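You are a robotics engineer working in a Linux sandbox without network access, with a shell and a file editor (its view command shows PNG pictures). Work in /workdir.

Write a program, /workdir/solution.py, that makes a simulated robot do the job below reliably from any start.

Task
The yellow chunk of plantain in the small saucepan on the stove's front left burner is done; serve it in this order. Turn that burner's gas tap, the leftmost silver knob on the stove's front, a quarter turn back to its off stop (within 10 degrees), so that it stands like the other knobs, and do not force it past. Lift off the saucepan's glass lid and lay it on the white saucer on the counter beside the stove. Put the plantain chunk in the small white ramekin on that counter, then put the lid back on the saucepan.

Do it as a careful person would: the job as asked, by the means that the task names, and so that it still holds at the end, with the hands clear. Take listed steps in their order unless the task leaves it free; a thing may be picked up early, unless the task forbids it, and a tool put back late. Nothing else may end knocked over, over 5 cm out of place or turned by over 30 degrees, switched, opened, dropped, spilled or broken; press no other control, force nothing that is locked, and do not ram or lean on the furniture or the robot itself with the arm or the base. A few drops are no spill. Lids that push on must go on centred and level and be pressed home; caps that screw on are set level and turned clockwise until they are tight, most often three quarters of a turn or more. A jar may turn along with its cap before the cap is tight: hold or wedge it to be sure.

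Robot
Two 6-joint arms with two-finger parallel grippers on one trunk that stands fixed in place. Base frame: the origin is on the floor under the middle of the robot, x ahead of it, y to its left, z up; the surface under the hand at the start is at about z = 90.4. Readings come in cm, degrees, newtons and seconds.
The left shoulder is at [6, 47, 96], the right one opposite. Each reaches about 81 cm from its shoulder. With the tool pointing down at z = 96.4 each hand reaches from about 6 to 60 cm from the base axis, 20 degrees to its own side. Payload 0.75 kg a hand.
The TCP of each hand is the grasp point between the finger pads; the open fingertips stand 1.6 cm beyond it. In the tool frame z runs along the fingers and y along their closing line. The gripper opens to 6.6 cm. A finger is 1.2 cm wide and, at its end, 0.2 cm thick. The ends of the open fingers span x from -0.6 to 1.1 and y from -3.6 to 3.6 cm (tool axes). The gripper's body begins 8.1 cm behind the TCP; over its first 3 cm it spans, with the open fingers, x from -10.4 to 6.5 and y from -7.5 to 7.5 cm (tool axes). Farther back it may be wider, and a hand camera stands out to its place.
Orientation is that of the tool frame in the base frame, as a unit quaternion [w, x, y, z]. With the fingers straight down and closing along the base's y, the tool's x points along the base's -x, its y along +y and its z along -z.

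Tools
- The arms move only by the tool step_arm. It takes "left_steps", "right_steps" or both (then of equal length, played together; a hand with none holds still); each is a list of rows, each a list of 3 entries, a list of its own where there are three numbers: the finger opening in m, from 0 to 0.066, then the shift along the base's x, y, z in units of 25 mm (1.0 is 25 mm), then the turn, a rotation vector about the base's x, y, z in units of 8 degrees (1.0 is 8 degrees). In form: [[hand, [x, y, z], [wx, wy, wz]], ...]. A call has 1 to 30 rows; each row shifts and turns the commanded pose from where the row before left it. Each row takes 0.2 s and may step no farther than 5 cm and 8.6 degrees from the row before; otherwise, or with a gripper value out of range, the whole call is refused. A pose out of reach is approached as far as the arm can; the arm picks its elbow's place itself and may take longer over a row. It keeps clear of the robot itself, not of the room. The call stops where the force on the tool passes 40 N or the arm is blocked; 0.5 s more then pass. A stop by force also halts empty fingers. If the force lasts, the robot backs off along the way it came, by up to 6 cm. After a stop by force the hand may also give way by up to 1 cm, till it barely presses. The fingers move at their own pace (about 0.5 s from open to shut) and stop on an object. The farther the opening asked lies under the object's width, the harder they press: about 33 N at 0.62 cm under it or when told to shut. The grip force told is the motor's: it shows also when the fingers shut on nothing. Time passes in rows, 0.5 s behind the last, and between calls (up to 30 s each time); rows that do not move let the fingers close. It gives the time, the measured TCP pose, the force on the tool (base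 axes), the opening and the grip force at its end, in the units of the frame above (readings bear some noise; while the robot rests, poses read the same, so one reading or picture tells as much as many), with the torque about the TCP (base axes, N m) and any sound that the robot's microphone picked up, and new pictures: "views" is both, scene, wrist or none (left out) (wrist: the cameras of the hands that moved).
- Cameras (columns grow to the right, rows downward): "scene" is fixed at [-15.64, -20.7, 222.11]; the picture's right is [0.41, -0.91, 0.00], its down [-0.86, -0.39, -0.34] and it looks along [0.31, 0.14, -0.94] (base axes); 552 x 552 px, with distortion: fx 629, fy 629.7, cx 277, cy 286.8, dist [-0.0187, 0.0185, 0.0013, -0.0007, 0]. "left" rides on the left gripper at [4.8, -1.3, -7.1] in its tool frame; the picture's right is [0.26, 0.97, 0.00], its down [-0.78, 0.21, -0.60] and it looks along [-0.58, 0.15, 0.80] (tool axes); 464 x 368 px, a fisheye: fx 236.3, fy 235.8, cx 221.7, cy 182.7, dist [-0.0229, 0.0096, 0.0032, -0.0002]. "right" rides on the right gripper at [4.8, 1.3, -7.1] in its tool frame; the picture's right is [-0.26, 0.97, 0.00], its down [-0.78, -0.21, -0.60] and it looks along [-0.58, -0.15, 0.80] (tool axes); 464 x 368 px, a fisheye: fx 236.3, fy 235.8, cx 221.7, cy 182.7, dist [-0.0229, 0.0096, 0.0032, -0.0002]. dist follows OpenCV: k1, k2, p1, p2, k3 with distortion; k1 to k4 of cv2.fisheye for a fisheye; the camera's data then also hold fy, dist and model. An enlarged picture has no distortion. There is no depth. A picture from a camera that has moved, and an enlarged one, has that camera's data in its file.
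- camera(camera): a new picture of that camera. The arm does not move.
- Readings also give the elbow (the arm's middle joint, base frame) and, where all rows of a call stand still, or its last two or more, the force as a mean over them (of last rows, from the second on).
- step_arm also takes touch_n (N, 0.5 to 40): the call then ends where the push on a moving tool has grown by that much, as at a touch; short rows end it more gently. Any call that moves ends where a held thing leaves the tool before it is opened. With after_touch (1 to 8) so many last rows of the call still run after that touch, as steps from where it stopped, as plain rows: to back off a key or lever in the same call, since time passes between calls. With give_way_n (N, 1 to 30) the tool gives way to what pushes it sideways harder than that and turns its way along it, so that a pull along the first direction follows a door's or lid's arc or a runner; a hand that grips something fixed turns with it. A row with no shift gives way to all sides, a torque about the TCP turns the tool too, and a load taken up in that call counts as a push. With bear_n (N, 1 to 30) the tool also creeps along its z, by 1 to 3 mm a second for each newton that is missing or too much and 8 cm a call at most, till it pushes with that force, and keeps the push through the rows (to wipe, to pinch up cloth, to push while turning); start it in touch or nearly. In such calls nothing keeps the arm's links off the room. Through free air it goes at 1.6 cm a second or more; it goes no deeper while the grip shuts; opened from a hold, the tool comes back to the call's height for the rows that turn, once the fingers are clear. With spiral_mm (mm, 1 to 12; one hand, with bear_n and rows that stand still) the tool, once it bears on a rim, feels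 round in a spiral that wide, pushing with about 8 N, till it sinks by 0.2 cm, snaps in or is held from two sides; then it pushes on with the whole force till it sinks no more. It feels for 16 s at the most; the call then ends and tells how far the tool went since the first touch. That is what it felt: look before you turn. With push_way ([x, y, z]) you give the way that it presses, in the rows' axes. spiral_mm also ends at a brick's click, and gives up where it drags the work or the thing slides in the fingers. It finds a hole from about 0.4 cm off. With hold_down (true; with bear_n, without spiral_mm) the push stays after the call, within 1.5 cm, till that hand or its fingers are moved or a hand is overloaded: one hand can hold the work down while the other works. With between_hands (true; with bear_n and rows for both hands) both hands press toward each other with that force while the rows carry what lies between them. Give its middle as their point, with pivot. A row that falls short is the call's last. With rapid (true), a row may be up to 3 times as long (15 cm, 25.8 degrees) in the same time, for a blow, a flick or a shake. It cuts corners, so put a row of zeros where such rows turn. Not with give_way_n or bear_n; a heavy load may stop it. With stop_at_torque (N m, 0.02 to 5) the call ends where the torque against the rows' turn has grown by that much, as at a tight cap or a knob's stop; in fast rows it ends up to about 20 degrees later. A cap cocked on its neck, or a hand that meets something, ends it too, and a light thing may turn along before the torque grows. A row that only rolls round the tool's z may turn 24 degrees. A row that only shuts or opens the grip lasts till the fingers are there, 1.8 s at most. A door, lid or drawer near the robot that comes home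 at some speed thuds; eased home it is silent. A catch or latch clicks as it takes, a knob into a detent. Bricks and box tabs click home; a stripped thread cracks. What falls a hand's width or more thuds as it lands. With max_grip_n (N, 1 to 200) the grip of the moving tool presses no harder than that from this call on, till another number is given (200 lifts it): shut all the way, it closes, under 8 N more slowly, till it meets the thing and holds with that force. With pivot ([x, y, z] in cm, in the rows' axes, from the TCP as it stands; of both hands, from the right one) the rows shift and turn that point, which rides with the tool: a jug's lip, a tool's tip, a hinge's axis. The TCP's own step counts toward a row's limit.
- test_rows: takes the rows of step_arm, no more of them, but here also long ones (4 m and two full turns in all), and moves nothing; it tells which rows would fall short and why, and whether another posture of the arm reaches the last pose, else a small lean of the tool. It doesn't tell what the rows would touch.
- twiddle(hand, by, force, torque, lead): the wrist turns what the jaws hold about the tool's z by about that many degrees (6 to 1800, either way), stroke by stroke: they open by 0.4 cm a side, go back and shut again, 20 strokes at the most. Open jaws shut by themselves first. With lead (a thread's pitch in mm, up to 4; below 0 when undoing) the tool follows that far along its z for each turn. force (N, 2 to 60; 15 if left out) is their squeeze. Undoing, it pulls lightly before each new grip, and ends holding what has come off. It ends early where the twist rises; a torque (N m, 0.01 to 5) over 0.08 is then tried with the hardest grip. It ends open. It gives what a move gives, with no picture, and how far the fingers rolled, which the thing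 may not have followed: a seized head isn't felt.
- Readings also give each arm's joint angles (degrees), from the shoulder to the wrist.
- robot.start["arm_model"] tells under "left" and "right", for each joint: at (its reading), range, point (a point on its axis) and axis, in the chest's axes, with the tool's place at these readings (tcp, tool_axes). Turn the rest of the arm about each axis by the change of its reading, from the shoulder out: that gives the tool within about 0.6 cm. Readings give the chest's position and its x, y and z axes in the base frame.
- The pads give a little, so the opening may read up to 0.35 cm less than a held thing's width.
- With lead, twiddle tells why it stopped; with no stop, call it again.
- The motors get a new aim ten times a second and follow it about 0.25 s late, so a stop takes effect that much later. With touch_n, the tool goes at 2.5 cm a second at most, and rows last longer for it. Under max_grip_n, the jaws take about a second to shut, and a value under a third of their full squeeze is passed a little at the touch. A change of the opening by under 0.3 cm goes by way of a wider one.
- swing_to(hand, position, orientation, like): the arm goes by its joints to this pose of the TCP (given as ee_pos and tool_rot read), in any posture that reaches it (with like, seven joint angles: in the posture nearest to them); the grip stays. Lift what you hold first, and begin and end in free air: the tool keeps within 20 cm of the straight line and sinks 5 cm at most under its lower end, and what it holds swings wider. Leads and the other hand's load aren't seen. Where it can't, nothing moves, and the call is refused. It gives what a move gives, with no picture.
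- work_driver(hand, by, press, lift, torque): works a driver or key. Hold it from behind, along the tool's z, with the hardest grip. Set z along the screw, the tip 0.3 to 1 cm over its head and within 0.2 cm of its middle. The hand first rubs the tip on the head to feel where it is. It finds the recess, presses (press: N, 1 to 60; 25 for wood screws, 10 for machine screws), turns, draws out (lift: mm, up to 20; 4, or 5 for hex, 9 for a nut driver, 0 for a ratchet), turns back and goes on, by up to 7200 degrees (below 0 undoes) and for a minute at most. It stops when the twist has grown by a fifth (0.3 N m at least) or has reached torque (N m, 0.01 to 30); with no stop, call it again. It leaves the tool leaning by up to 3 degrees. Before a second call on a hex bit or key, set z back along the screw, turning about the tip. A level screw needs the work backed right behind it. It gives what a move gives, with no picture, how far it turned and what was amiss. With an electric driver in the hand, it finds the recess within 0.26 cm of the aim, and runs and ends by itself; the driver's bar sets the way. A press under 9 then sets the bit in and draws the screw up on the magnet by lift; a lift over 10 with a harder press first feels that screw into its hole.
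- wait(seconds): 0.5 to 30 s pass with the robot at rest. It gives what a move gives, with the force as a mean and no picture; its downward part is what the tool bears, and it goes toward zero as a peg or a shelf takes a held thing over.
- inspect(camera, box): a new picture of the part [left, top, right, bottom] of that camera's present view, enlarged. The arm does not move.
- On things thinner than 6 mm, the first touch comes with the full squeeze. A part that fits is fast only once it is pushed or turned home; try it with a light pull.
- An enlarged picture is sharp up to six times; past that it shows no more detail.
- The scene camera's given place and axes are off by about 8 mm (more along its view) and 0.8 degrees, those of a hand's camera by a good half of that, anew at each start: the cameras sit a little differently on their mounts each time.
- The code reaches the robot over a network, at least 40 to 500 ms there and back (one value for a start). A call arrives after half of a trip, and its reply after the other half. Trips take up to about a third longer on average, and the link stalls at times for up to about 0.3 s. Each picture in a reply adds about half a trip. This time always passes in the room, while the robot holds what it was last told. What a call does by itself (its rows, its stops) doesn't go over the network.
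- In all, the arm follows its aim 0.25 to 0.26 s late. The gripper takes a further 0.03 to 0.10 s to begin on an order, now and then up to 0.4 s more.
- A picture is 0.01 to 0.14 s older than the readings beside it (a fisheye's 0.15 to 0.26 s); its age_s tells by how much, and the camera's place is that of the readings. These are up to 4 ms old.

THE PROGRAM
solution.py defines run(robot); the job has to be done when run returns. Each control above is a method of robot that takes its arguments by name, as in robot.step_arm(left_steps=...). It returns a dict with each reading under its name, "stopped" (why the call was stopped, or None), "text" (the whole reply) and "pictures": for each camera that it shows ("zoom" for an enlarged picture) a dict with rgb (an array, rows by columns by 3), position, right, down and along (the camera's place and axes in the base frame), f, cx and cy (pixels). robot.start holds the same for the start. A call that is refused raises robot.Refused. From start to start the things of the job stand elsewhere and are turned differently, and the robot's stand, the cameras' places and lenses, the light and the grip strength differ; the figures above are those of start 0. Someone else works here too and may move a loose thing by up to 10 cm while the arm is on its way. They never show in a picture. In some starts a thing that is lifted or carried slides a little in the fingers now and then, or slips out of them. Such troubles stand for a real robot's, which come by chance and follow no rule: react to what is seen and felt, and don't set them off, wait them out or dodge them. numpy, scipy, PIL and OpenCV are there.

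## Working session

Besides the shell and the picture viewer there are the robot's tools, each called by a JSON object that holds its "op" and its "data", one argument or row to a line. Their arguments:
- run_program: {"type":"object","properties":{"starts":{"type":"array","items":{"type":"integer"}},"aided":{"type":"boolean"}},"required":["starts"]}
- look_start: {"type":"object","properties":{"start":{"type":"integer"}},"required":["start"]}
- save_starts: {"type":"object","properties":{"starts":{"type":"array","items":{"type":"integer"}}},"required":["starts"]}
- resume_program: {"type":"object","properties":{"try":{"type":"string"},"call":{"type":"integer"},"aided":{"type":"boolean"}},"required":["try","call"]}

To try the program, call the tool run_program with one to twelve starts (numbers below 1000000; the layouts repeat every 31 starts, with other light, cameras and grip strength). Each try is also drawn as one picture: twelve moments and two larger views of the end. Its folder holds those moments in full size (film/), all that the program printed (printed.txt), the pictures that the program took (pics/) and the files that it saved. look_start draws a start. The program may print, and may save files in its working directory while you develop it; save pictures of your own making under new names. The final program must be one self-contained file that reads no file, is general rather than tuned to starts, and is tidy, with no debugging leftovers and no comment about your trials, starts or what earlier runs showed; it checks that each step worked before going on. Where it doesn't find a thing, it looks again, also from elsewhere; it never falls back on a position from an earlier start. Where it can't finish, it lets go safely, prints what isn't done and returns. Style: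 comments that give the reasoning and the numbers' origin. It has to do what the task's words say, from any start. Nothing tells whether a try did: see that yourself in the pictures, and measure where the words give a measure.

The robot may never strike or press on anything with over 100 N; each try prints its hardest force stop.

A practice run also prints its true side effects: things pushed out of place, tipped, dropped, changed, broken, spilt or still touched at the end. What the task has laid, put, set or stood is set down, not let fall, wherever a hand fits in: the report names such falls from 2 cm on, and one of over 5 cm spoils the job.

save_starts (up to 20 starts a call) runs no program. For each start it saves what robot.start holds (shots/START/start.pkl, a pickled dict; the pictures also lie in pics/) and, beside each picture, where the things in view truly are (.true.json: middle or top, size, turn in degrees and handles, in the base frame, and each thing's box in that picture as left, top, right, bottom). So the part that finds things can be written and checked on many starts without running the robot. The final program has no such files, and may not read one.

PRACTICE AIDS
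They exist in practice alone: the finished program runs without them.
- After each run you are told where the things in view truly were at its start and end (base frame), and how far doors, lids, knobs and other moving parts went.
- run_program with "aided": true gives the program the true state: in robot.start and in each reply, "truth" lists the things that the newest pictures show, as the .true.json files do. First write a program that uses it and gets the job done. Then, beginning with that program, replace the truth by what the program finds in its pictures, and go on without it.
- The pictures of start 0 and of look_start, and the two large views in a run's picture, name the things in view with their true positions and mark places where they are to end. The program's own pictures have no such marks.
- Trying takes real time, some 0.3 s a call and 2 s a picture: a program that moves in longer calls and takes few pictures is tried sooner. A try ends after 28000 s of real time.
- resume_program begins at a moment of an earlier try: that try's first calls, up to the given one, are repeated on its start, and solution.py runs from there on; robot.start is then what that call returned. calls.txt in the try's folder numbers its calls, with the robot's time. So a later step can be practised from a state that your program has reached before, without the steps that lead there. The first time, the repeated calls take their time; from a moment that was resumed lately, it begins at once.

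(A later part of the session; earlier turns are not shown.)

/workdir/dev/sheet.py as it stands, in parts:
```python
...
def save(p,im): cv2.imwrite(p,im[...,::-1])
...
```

```bash
cd /workdir && sed -n 820,1311p solution.py
```

```text
    # ---- seeing

    def scene(self):
        """A picture of the scene camera. A held lid is left out of it, since its ring passes for the pan's."""
        view = View(self.robot.camera(camera="scene")["pictures"]["scene"])
        view.pos = view.pos + self.scene_shift
        if self.held == "lid":
            view.cover(self.arm.pos + 1.15 * LID_BAND[0])
        return view

    def look(self):
        """A picture of the working hand's camera, with its load marked as hiding what is behind."""
        self.check_load()
        arm = self.arm
        view = arm.look()
        load = arm.pos + arm.axes @ self.hold
        if self.held == "plantain":
            view.cover(load + lathe((2.3, -2.3), (2.3, 2.3)))
        elif self.held == "lid":
            # The lid may slide or swivel in the fingers at any time, so it is measured in every picture.
            lid = matches(view, "lid", load, 0.8, 0.5, 4.0, arm.axes @ self.hold_up)[0]
            if lid.score < LIKELY:
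                wider = matches(view, "lid", arm.pos, 1.5, 1.0, 21.0, arm.axes @ self.hold_up)[0]
                lid = wider if wider.score > lid.score + 0.05 else lid
            self.hold, self.hold_up = arm.axes.T @ (lid.pos - arm.pos), arm.axes.T @ lid.up
            cover_lid(view, lid)
        return view

    def check_load(self):
        """Notice by the fingers' width that their load is gone."""
        if self.held and self.arm.width < 1.5:   # less than the lid's stem
            self.places[self.held] = self.arm.pos + self.arm.axes @ self.hold
            self.astray, self.held = self.held, None
            raise Failed(f"the {self.astray} slipped out of the fingers")

    def sight(self, view, name, radius, least=None):
        """Find a round thing near its last place and note where it is; returns the sighting or None.

        Unless a `least` score is asked, the nearer to that place it is, the fainter it may be.
        """
        # The hand's errors make up to 1.5 cm of height, but that far down the inner edge of the pan's
        # rim passes for the outer one. To the scene camera, far above, neither height nor lean shows.
        close = view.tcp is not None
        height_doubt = 0.1 if not close else 0.2 if radius < 1 else 0.7 if name == "saucepan" else 1.5
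        # Knob and band together show the lid's lean. A bare rim tells little about its own.
        lean = (4.0 if close else 2.0, self.lid_up) if name == "lid" else (1.2, UP)
        for seen in matches(view, name, self.places[name], radius, height_doubt, *lean):
            off = seen.pos - self.places[name]
            # At a wrong height, one rim passes for another of a different size.
            if abs(off[2]) < 2.5 and seen.score > (least or np.interp(norm(off[:2]), (0.8, 2.0), (FAINT, SURE))):
                break
        else:
            return None
        if name == "lid":
            self.note_lid(seen.pos, seen.up)
        else:   # looks in quick succession are averaged
            self.places[name] = seen.pos if radius > 1 else (seen.pos + self.places[name]) / 2
        return seen

    def note_lid(self, pos, up):
        self.places["lid"], self.lid_up = pos, up
        if self.lid_on:
            self.places[self.lid_on] = pos - DISHES[self.lid_on].seat * UP

    def search(self, name, radius=14.0):
        """Seek a round thing with both cameras, by default as far round as someone may have moved it.

        Between the looks the hand goes to other places, since it may be what hides the thing.
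        Its own camera is asked from up there only: lower down, the saucer passes for the ramekin.
        At the last a faint match will do, for it is checked from close by before anything is touched.
        """
        arm = self.arm
        if name in DISHES:
            self.places[name] = at_height(self.places[name], DISHES[name].height)
        if self.sight(self.scene(), name, radius, PLAIN):
            return
        way = arm.outward(self.places[name])
        for back, aside, least in ((18, 0, SURE), (3, -9, SURE), (24, 12, LIKELY)):
            vantage = at_height(self.places[name] - back * way + aside * np.cross(UP, way), OVER_POTS)
            self.travel(vantage, arm.axes if self.held else arm.facing(vantage, 10))
            if self.sight(self.scene(), name, radius, least) or self.sight(self.look(), name, radius, PLAIN):
                return
        if name == "lid":
            self.astray, self.lid_on = "lid", None
        raise Failed(f"the {name} was not found")

    def find(self, name, leeway=6.0):
        """See a round thing from where the hand is. If it is over `leeway` off, the way to it has to be planned anew.

        The errors of the scene camera and of the arm mostly add up to under 3 cm; twice that is allowed for.
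        """
        view, last = self.look(), self.places[name]
        seen = self.sight(view, name, 3.0) or self.sight(view, name, 6.0, PLAIN)
        if seen is None:
            self.search(name)
        if seen is None or apart(seen.pos, last) > leeway:
            raise Failed(f"the {name} was not where it had been")
        return seen

    # ---- moving about

    def over(self, point):
        """`point`, raised so that the hand and its load clear everything there.

        A change of direction lets the soft joints drop the hand by up to 2 cm, so 3 cm are kept clear.
        """
        tops = [self.places["saucepan"]] + ([] if self.held == "lid" else [self.places["lid"] + UP])
        # 17 cm are two radii and a margin; beyond them the way may sink at 45 degrees.
        top = max(place[2] - max(0.0, apart(point, place) - 17.0) for place in tops)
        hang = {"lid": LID_DEPTH, "plantain": 3.5, None: 2.2}[self.held]   # under the TCP
        return at_height(point, max(point[2], max(top, DISHES["ramekin"].height) + 3.0 + hang))

    def travel(self, pos, axes):
        """Go to a pose in short legs, no higher than need be: a load that slips should not fall far."""
        arm = self.arm
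        start, first = arm.pos, arm.axes
        turn = rotvec(axes @ first.T)
        if apart(start, pos) > 5.0:
            if self.over(start)[2] > start[2] + 1.0:
                arm.go(arm.in_reach(self.over(start), first), first, pace=1.5, within=1.0)
            legs = int(np.ceil(apart(start, pos) / 9.0))
            for share in np.arange(1, legs + 1) / legs:
                between = rot(share * turn) @ first
                arm.go(arm.in_reach(self.over(start + share * (pos - start)), between), between, pace=2.0)
        arm.go(arm.in_reach(pos, axes), axes, pace=1.5, within=0.8)

    def park(self):
        """Take the empty hand home, over the pots' lids."""
        arm = self.arm
        if norm(arm.pos - arm.home) > 3.0:
            arm.go(arm.in_reach(at_height(arm.pos, max(arm.pos[2], OVER_POTS)), arm.axes))
            arm.go(arm.home, FINGERS_DOWN)

    def work_with(self, arm):
        if arm is not self.arm:
            self.park()
            self.arm = arm

    def release(self, opening):
        """Open, and draw up and back to where the camera has the load in view."""
        arm = self.arm
        self.check_load()
        self.places[self.held] = arm.pos + arm.axes @ self.hold
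        arm.grip(opening)
        self.astray, self.held = self.held, None   # until it is seen to lie right
        arm.rise(6.0)
        arm.go(arm.in_reach(arm.pos - 3.5 * arm.axes[:, 2], arm.axes), pace=1.5)

    # ---- the tap and the dishes

    def close_tap(self):
        """Find the covered pan in the right arm's reach, and turn off the tap in front of it."""
        arm, pan = self.arm, DISHES["saucepan"]
        self.park()
        self.astray, self.lid_on = None, "saucepan"
        self.note_lid(at_height(arm.shoulder + [42.0, 16.0, 0], pan.height + pan.seat), UP)   # mid-reach
        self.search("lid", 18.0)
        pivot = turn_off_tap(arm, self.places["saucepan"] - BURNER)
        # The hand's camera has now placed the stove exactly, which shows the scene camera's error.
        shift = at_height(pivot + BURNER - self.places["saucepan"], 0)
        self.scene_shift = self.scene_shift + shift
        self.note_lid(self.places["lid"] + shift, UP)
        return True

    def find_dishes(self):
        """Find the saucer and the ramekin on the counter to the stove's left."""
        self.park()
        for name in ("saucer", "ramekin"):
            self.places[name] = self.places["saucepan"] + 30.0 * LEFT   # the stove ends 14 cm to the pan's left
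            self.search(name, 28.0)
        return True

    # ---- the lid

    def find_fallen_lid(self):
        """Seek the lid wherever it may lie: roughly from above, then with the nearer hand's camera."""
        self.park()
        guess = at_height(self.places["lid"], 99.0)   # halfway between lying on the counter and on the pan
        seen = spot_fallen_lid(self.scene(), guess, 25.0, 0.1)
        guess = seen.pos if seen.score > LIKELY else guess
        self.places["lid"] = at_height(guess, 104.0)   # keeps the hand over it at any height
        self.work_with(min((self.right, self.left), key=lambda arm: apart(arm.shoulder, guess)))
        arm = self.arm
        arm.grip(OPEN)
        for back in (8.0, 14.0, 2.0):
            self.travel(*arm.aim_tips(at_height(guess - back * arm.outward(guess), 111.0), least=20))
            seen = spot_fallen_lid(self.look(), guess, 14.0, 6.0)
            if seen.score > SURE + 0.05:   # so many leans give chance more room
                self.note_lid(seen.pos, seen.up)
                self.astray = None
                return
        raise Failed("the lid was not found lying with its knob up")

    def lid_tilt(self, arm, names):
        """The tilt at which an arm can hold the lid over each of the places: 3 cm over, and 7 over the pan."""
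        seats = [self.places[name] + (DISHES[name].seat if name in DISHES else 0.0) * UP for name in names]
        return arm.tilt_for(*[seat + (7.0 if seat[2] > 103 else 3.0) * UP for seat in seats])

    def plan_lid(self, goal):
        """Which arm takes the lid, and to which dish. It has to keep its tilt all the way to keep the lid level.

        Only the right arm reaches the pan. Where it would take a tilt of over 45 degrees to go
        all the way, the ramekin, which both arms reach, holds the lid while they change.
        """
        arms, plans = (self.right, self.left), []
        onward = min(self.lid_tilt(arm, ("ramekin", goal)) for arm in arms)
        for arm in arms:
            plans.append((self.lid_tilt(arm, ("lid", goal)), arm, goal))
            if self.lid_on != "ramekin":
                plans.append((45.5 + max(self.lid_tilt(arm, ("lid", "ramekin")), onward) / 10, arm, "ramekin"))
        cost, arm, dish = min(plans, key=lambda plan: plan[0])
        if cost == np.inf:
            raise Failed(f"no arm can take the lid to the {goal}")
        return arm, dish

    def pinch_pose(self, dish, back):
        """The pose `back` short of the knob, tilted to the lid's own up as the carry to `dish` asks, or flatter."""
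        arm, place = self.arm, self.places["lid"]
        tilt = min(self.lid_tilt(arm, ("lid", dish)), MOST_TILT)
        for flatter in range(40):
            axes = leaning(self.lid_up) @ arm.facing(place, tilt + flatter)
            if arm.reaches(place + 2.0 * UP, axes):
                break
        return place - back * axes[:, 2], axes

    def take_lid(self, dish):
        arm = self.arm
        arm.grip(OPEN)
        self.travel(*self.pinch_pose(dish, 10.0))
        for back, leeway in ((5.5, 6.0), (2.5, SIDESTEP), (0.0, SIDESTEP)):
            lid = self.find("lid", leeway)
            if self.lid_on in ("saucepan", "ramekin"):   # on a rim it lies level, which shows the hand's true turn
                self.note_lid(arm.level_by(lid), UP)
            if back:
                arm.go(*self.pinch_pose(dish, back), pace=1.0)
        if not arm.close_in(*self.pinch_pose(dish, 0.0)):
            raise Failed("the fingers did not get round the lid's knob")
        self.hold, self.hold_up = arm.axes.T @ (self.places["lid"] - arm.pos), arm.axes.T @ self.lid_up
        if not 3.0 < arm.grip(0, max_grip_n=200) < 4.5:   # the knob is 4.1 wide
            arm.grip(OPEN)
            raise Failed("the fingers missed the lid's knob")
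        if apart(self.places["lid"], self.places["saucepan"]) < 1.5:
            # A lid that is caught on the rim lies 0.4 cm or more off the pan's middle, and leans toward it.
            inward = 0.45 * min(tilt_of(self.lid_up) / 1.5, 1.0) * unit(at_height(self.lid_up, 0))
            self.pan_by_lid = self.places["lid"] + inward - DISHES["saucepan"].seat * UP
        self.held, self.lid_on, self.taken_at = "lid", None, (arm.pos, arm.axes)
        arm.go(arm.in_reach(arm.pos + 3.0 * UP, arm.axes), pace=0.7, within=1.0)   # its skirt sits 0.8 deep in the pan
        self.look()
        if tilt_of(arm.axes @ self.hold_up) > 8:   # it lay aslant: level it once its low edge is clear
            arm.go(arm.in_reach(arm.pos + 3.0 * UP, arm.axes), pace=1.0)
            axes = leaning(arm.axes @ self.hold_up).T @ arm.axes
            arm.go(arm.in_reach(arm.pos, axes), axes, pace=1.0)

    def seat_pose(self, name, above, back=0.0):
        """The pose that holds the lid level, `above` its seat on a dish and `back` toward the shoulder."""
        arm, place = self.arm, self.places[name]
        axes = arm.facing(place, tilt_of(-self.hold_up))
        axes = leaning(axes @ self.hold_up).T @ axes
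        return place + (DISHES[name].seat + above) * UP - back * arm.outward(place) - axes @ self.hold, axes

    def lay_lid(self, goal):
        """Lay the held lid on the goal or, if this grip does not reach there, where it can be gripped anew."""
        arm = self.arm
        name = next((name for name in (goal, "ramekin", "saucepan", "saucer")
                     if arm.stretch(*self.seat_pose(name, 2.0)) < FULL_STRETCH - 0.3), None)
        if name is None:
            raise Failed("no dish is in reach of the lid")
        self.travel(*self.seat_pose(name, 7.0, 4.0))   # from there the whole rim shows through the glass
        self.find(name)
        if arm.stretch(*self.seat_pose(name, 2.0)) > FULL_STRETCH:
            raise Failed(f"the {name} is out of reach with this grip")
        for above, back in ((6.0, 1.5), (4.0, 0.7)):   # lower still, the lid's band hides most of the rim
            pos, axes = self.seat_pose(name, above, back)
            arm.go(arm.in_reach(pos, axes), axes, pace=1.0)
            if not self.sight(self.look(), name, 0.8):
                raise Failed(f"the {name} went out of sight")
        if name == "saucepan" and self.pan_by_lid is not None:
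            # The lid has 0.3 cm of play. The shiny rim may mislead by twice that, while the arm repeats
            # itself to 0.15 cm. So unless the pan has moved, the lid's own former place is the better guide.
            if apart(self.pan_by_lid, self.places[name]) < 1.0:
                self.places[name] = self.pan_by_lid
            self.pan_by_lid = None
        arm.go(*self.seat_pose(name, 2.2), pace=0.7)
        self.look()
        pos, axes = self.seat_pose(name, 1.0)
        arm.go(pos, axes, pace=0.5)
        arm.lower(6)
        if arm.pos[2] > pos[2] + 0.5:
            raise Failed(f"the lid did not come down on the {name}")
        self.release(OPEN)
        self.lid_up = UP
        lid = self.sight(self.look(), "lid", 3.0)
        if lid is None:
            raise Failed(f"the lid did not stay on the {name}")
        self.astray = None
        miss = lid.pos - self.places[name] - DISHES[name].seat * UP
        # With its skirt caught on the pan's rim it leans by 3 degrees or more; seated, it shows under 1.
        # In the saucer's hollow it may lean and yet lie well.
        off, lean = {"saucepan": (1.2, 1.5), "ramekin": (1.2, 4.0), "saucer": (2.0, 9.0)}[name]
        if norm(miss[:2]) > off or abs(miss[2]) > 0.7 or tilt_of(lid.up) > lean:
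            raise Failed(f"the lid does not lie right on the {name}")
        self.lid_on = name

    def move_lid(self, goal):
        """One carry of the lid toward its goal; returns whether it is there."""
        if self.astray:
            self.find_fallen_lid()
        if not self.held:
            arm, dish = self.plan_lid(goal)
            self.work_with(arm)
            self.take_lid(dish)
        self.lay_lid(goal)
        return self.lid_on == goal

    # ---- the plantain

    def clearance(self, pos, axes, width):
        """How far the fingers stay from the walls of the pan and the ramekin, up to 1 cm."""
        gap = 1.0
        for name in ("saucepan", "ramekin"):
            place, dish = self.places[name], DISHES[name]
            fingers = pos + np.concatenate([finger_body(width, side, dish.depth) for side in (-1, 1)]) @ axes.T
            radii = np.linalg.norm((fingers - place)[fingers[:, 2] < place[2] + 0.3, :2], axis=1)
            inside = apart(pos + axes @ TIP, place) < dish.inner
            gap = (dish.inner - radii if inside else radii - dish.outer).min(initial=gap)
        return gap

    def find_fallen_plantain(self):
        """Seek the plantain from above, then get its height from two looks of the hand's camera, 8 cm apart."""
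        arm = self.arm
        self.park()
        arm.grip(CHUNK_OPENING)
        guess = at_height(self.places["plantain"], 94.0)   # halfway between lying on the counter and in the pan
        seen = spot_plantain(self.scene(), guess, 35.0)
        guess = guess if seen is None else seen
        sideways, rays = np.cross(UP, arm.outward(guess)), []
        for aside, back in ((-4, 3), (4, 3), (0, -3), (0, 9), (-8, 3), (8, 3)):
            self.travel(*arm.aim_tips(self.over(guess + 10.0 * UP + aside * sideways - back * arm.outward(guess))))
            view = self.look()
            seen = spot_plantain(view, guess, 8.0 if rays else 20.0)
            if seen is not None:
                guess = seen
                rays.append((view.pos, np.eye(3) - np.outer(unit(seen - view.pos), unit(seen - view.pos))))
            if len(rays) == 2:
                break
        else:
            raise Failed("the plantain was not found")
        patch = np.linalg.solve(sum(across for _, across in rays), sum(across @ eye for eye, across in rays))
        # The patch is its top and part of its side, whose middle lies about 0.8 over its own.
        self.places["plantain"] = at_height(patch, max(patch[2] - 0.8, COUNTER + CHUNK_MIDDLE))
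        self.astray = None
        for name in ("saucepan", "ramekin"):
            if apart(patch, self.places[name]) < DISHES[name].inner and patch[2] < self.places[name][2]:
                self.plantain_in = name

    def stance_for(self, tips):
        """The plainest least tilt, lean and roll at which the open fingers keep clear of the dishes' walls."""
        def cost(stance):
            pos, axes = self.arm.aim_tips(tips, *stance)
            squeeze = max(0.0, -self.clearance(pos, axes, CHUNK_OPENING)) + norm(pos + axes @ TIP - tips)
            return abs(stance[0] - LEAST_TILT) + abs(stance[1]) + abs(stance[2]) / 3 + 100 * squeeze

        return min(itertools.product((LEAST_TILT, -10, 18), (0, 15, -15), (0, 45, -45, 90, -90)), key=cost)

    def take_plantain(self):
        arm, stance = self.arm, ()
        chunk = self.places.get("plantain", self.places["saucepan"] - 6.0 * UP)
        arm.grip(CHUNK_OPENING)
        self.travel(*arm.aim_tips(self.over(chunk + 11.5 * UP - 2.0 * arm.outward(chunk))))
        if self.plantain_in:
            self.find("saucepan")
            chunk = at_height(chunk, self.places["saucepan"][2] - DISHES["saucepan"].depth + CHUNK_MIDDLE)
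        for above in (7.5, 4.0, 1.4):
            # In the pan its sides mirror the dark steel, so the yellow patch is nearly all top.
            patch = spot_plantain(self.look(), chunk + (1.3 if self.plantain_in else 0.8) * UP, 7.0)
            if patch is None:
                self.places["plantain"], self.astray, self.plantain_in = chunk, "plantain", None
                raise Failed("the plantain was not where it had been")
            if stance and apart(patch, chunk) > SIDESTEP:
                self.places["plantain"] = at_height(patch, chunk[2])
                raise Failed("the plantain has been moved")
            chunk = at_height(patch, chunk[2])
            stance = stance or self.stance_for(chunk)
            arm.go(*arm.aim_tips(chunk + above * (UP - 0.1 * arm.outward(chunk)), *stance), pace=0.8)
        pos, axes = arm.aim_tips(chunk - 0.2 * UP, *stance)
        arm.close_in(pos, axes)
        if norm(arm.pos - pos) > 1.3:
            raise Failed("the fingers did not get round the plantain")
        if not 2.8 < arm.grip(0, max_grip_n=12) < 4.6:   # lightly, for it is soft
            arm.grip(CHUNK_OPENING)
            raise Failed("the fingers missed the plantain")
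        self.held, self.plantain_in, self.hold = "plantain", None, arm.axes.T @ (chunk - arm.pos)
        self.taken_at = arm.pos, arm.axes
        arm.go(*arm.aim_tips(chunk + 11.0 * UP, *stance), pace=1.0, within=1.0)

    def serving_pose(self, above):
        """The pose that holds the plantain as deep in the ramekin as the fingers fit, or `above` that."""
        arm, place = self.arm, self.places["ramekin"]
        pos, axes = arm.aim_tips(place - UP)
        tilt = tilt_of(-axes[:, 2])
        if norm(pos + axes @ TIP - place + UP) > 1.0:
            raise Failed("the ramekin is out of reach")
        # Slanted fingers fit better toward the far side, where the floor leaves the chunk 1.6 to spare.
        middle = place + (CHUNK_MIDDLE + 0.3 - DISHES["ramekin"].depth) * UP
        middle = middle + min(0.025 * tilt, 1.0) * arm.outward(place)
        while self.clearance(middle - axes @ self.hold, axes, arm.width + 0.7) < 0.2:
            middle = middle + 0.1 * UP
        back = 0.012 * tilt * max(above - 2.0, 0.0)   # keeps the rim between the load and the picture's edge
        return middle + above * UP - back * arm.outward(place) - axes @ self.hold, axes

    def put_plantain(self):
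        arm = self.arm
        self.travel(*self.serving_pose(8.5))
        self.find("ramekin")
        for above in (6.5, 4.0):
            pos, axes = self.serving_pose(above)
            arm.go(arm.in_reach(pos, axes), axes, pace=1.0)
            if not self.sight(self.look(), "ramekin", 0.8):
                raise Failed("the ramekin went out of sight")
        for above in (2.0, 0.9):
            arm.go(*self.serving_pose(above), pace=0.6)
        pos, axes = self.serving_pose(0.0)
        arm.close_in(pos, axes)
        if arm.pos[2] > pos[2] + 1.2:
            raise Failed("the plantain did not come down in the ramekin")
        self.release(arm.width + 0.8)
        view = self.look()
        seen = self.sight(view, "ramekin", 3.0) and spot_plantain(view, self.places["ramekin"] - 1.8 * UP, 3.0)
        if seen is None:
            raise Failed("the plantain was not seen in the ramekin")
        self.astray, self.plantain_in = None, "ramekin"

    def move_plantain(self):
        """Take the plantain to the ramekin; returns whether it is there."""
        self.work_with(self.right)
        if self.astray:
            self.find_fallen_plantain()
        if self.plantain_in != "ramekin":
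            if not self.held:
                self.take_plantain()
            self.put_plantain()
        return True

    # ---- setbacks

    def persist(self, step, *arguments):
        """Repeat a step till it reports its goal. After a setback the hand first draws clear.

        A fit that breaks down on a picture with nothing to go by is a setback like any other.
        """
        why = "it took too many moves"
        for _ in range(TRIES):
            try:
                self.check_load()
                if step(*arguments):
                    return
            except (Failed, self.robot.Refused, ValueError, cv2.error) as setback:
                why = setback
                if self.arm.pos[2] < 110:
                    self.arm.shift(3.0 * UP - 1.5 * self.arm.axes[:, 2], pace=1.0)
        raise Failed(why)

    def let_go(self):
        """Set a load back down where it was taken, which is sure to be in reach, and take the hand home."""
        arm = self.arm
        if self.held and arm.width > 1.5:
            pos, axes = self.taken_at
            self.travel(self.over(pos), axes)
            arm.go(pos + 3.0 * UP, pace=1.0, within=0.5)
            arm.lower(30)
            self.release(arm.width + 0.8)
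        self.park()


def run(robot):
    cook = Cook(robot)
    steps = [("turn the gas tap off", cook.close_tap),
             ("find the saucer and the ramekin", cook.find_dishes),
             ("lay the lid on the saucer", cook.move_lid, "saucer"),
             ("put the plantain in the ramekin", cook.move_plantain),
             ("put the lid back on the saucepan", cook.move_lid, "saucepan")]
    try:
        while steps:
            cook.persist(*steps[0][1:])
            steps.pop(0)
    except (Failed, robot.Refused) as why:
        print(f"Not done: {'; '.join(step[0] for step in steps)}. The reason: {why}.")
    try:
        cook.let_go()
    except (Failed, robot.Refused) as why:
        print(f"Not done: take the hand clear. The reason: {why}.")
```

View /workdir/dev/saucer_step_033.png

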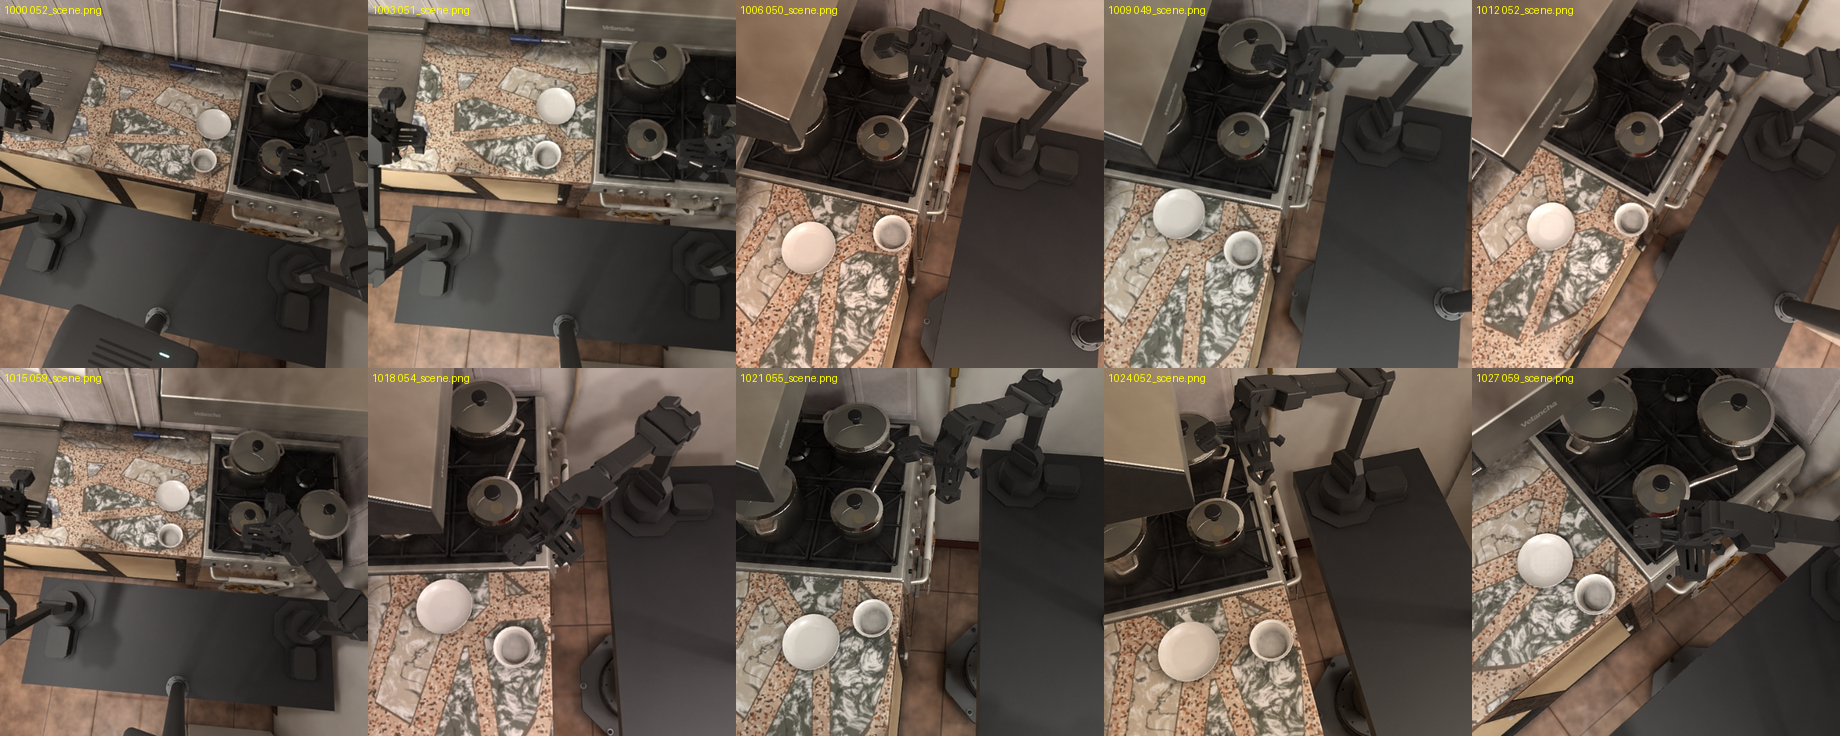

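```bash
cd /workdir && python3 - <<'E'
import glob,os
from PIL import Image, ImageDraw
runs=sorted(glob.glob('runs/033_*'))
S=368
sheet=Image.new('RGB',(5*S,4*S))
for i,r in enumerate(runs):
    fr=sorted(glob.glob(r+'/film/*.png'))
    print(r,[os.path.basename(s)[:-4] for s in fr])
    for k,j in enumerate((8,9)):
        im=Image.open(fr[j]).convert('RGB').resize((S,S),Image.LANCZOS)
        ImageDraw.Draw(im).text((4,4),r[-4:]+' '+os.path.basename(fr[j]),fill=(255,255,0))
        sheet.paste(im,((i%5)*S,((i//5)*2+k)*S))
sheet.save('dev/saucer_step_033b.png')
E
```

```text
runs/033_start1000 ['00_0s', '01_10s', '02_27s', '03_45s', '04_57s', '05_69s', '06_82s', '07_101s', '08_122s', '09_147s', '10_176s', '11_199s']
runs/033_start1003 ['00_0s', '01_19s', '02_35s', '03_52s', '04_71s', '05_90s', '06_116s', '07_139s', '08_176s', '09_220s', '10_262s', '11_314s']
runs/033_start1006 ['00_0s', '01_12s', '02_31s', '03_49s', '04_57s', '05_75s', '06_88s', '07_106s', '08_130s', '09_153s', '10_184s', '11_208s']
runs/033_start1009 ['00_0s', '01_13s', '02_30s', '03_45s', '04_54s', '05_73s', '06_91s', '07_109s', '08_129s', '09_145s', '10_172s', '11_200s']
runs/033_start1012 ['00_0s', '01_17s', '02_36s', '03_57s', '04_76s', '05_100s', '06_119s', '07_148s', '08_185s', '09_234s', '10_277s', '11_335s']
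runs/033_start1015 ['00_0s', '01_13s', '02_35s', '03_61s', '04_77s', '05_102s', '06_124s', '07_154s', '08_195s', '09_244s', '10_302s', '11_366s']
runs/033_start1018 ['00_0s', '01_14s', '02_33s', '03_50s', '04_58s', '05_70s', '06_88s', '07_106s', '08_130s', '09_156s', '10_188s', '11_211s']
runs/033_start1021 ['00_0s', '01_22s', '02_43s', '03_60s', '04_76s', '05_102s', '06_130s', '07_167s', '08_210s', '09_246s', '10_310s', '11_369s']
runs/033_start1024 ['00_0s', '01_13s', '02_32s', '03_50s', '04_60s', '05_77s', '06_95s', '07_113s', '08_135s', '09_158s', '10_189s', '11_216s']
runs/033_start1027 ['00_0s', '01_19s', '02_43s', '03_59s', '04_72s', '05_98s', '06_123s', '07_156s', '08_196s', '09_232s', '10_289s', '11_357s']
```

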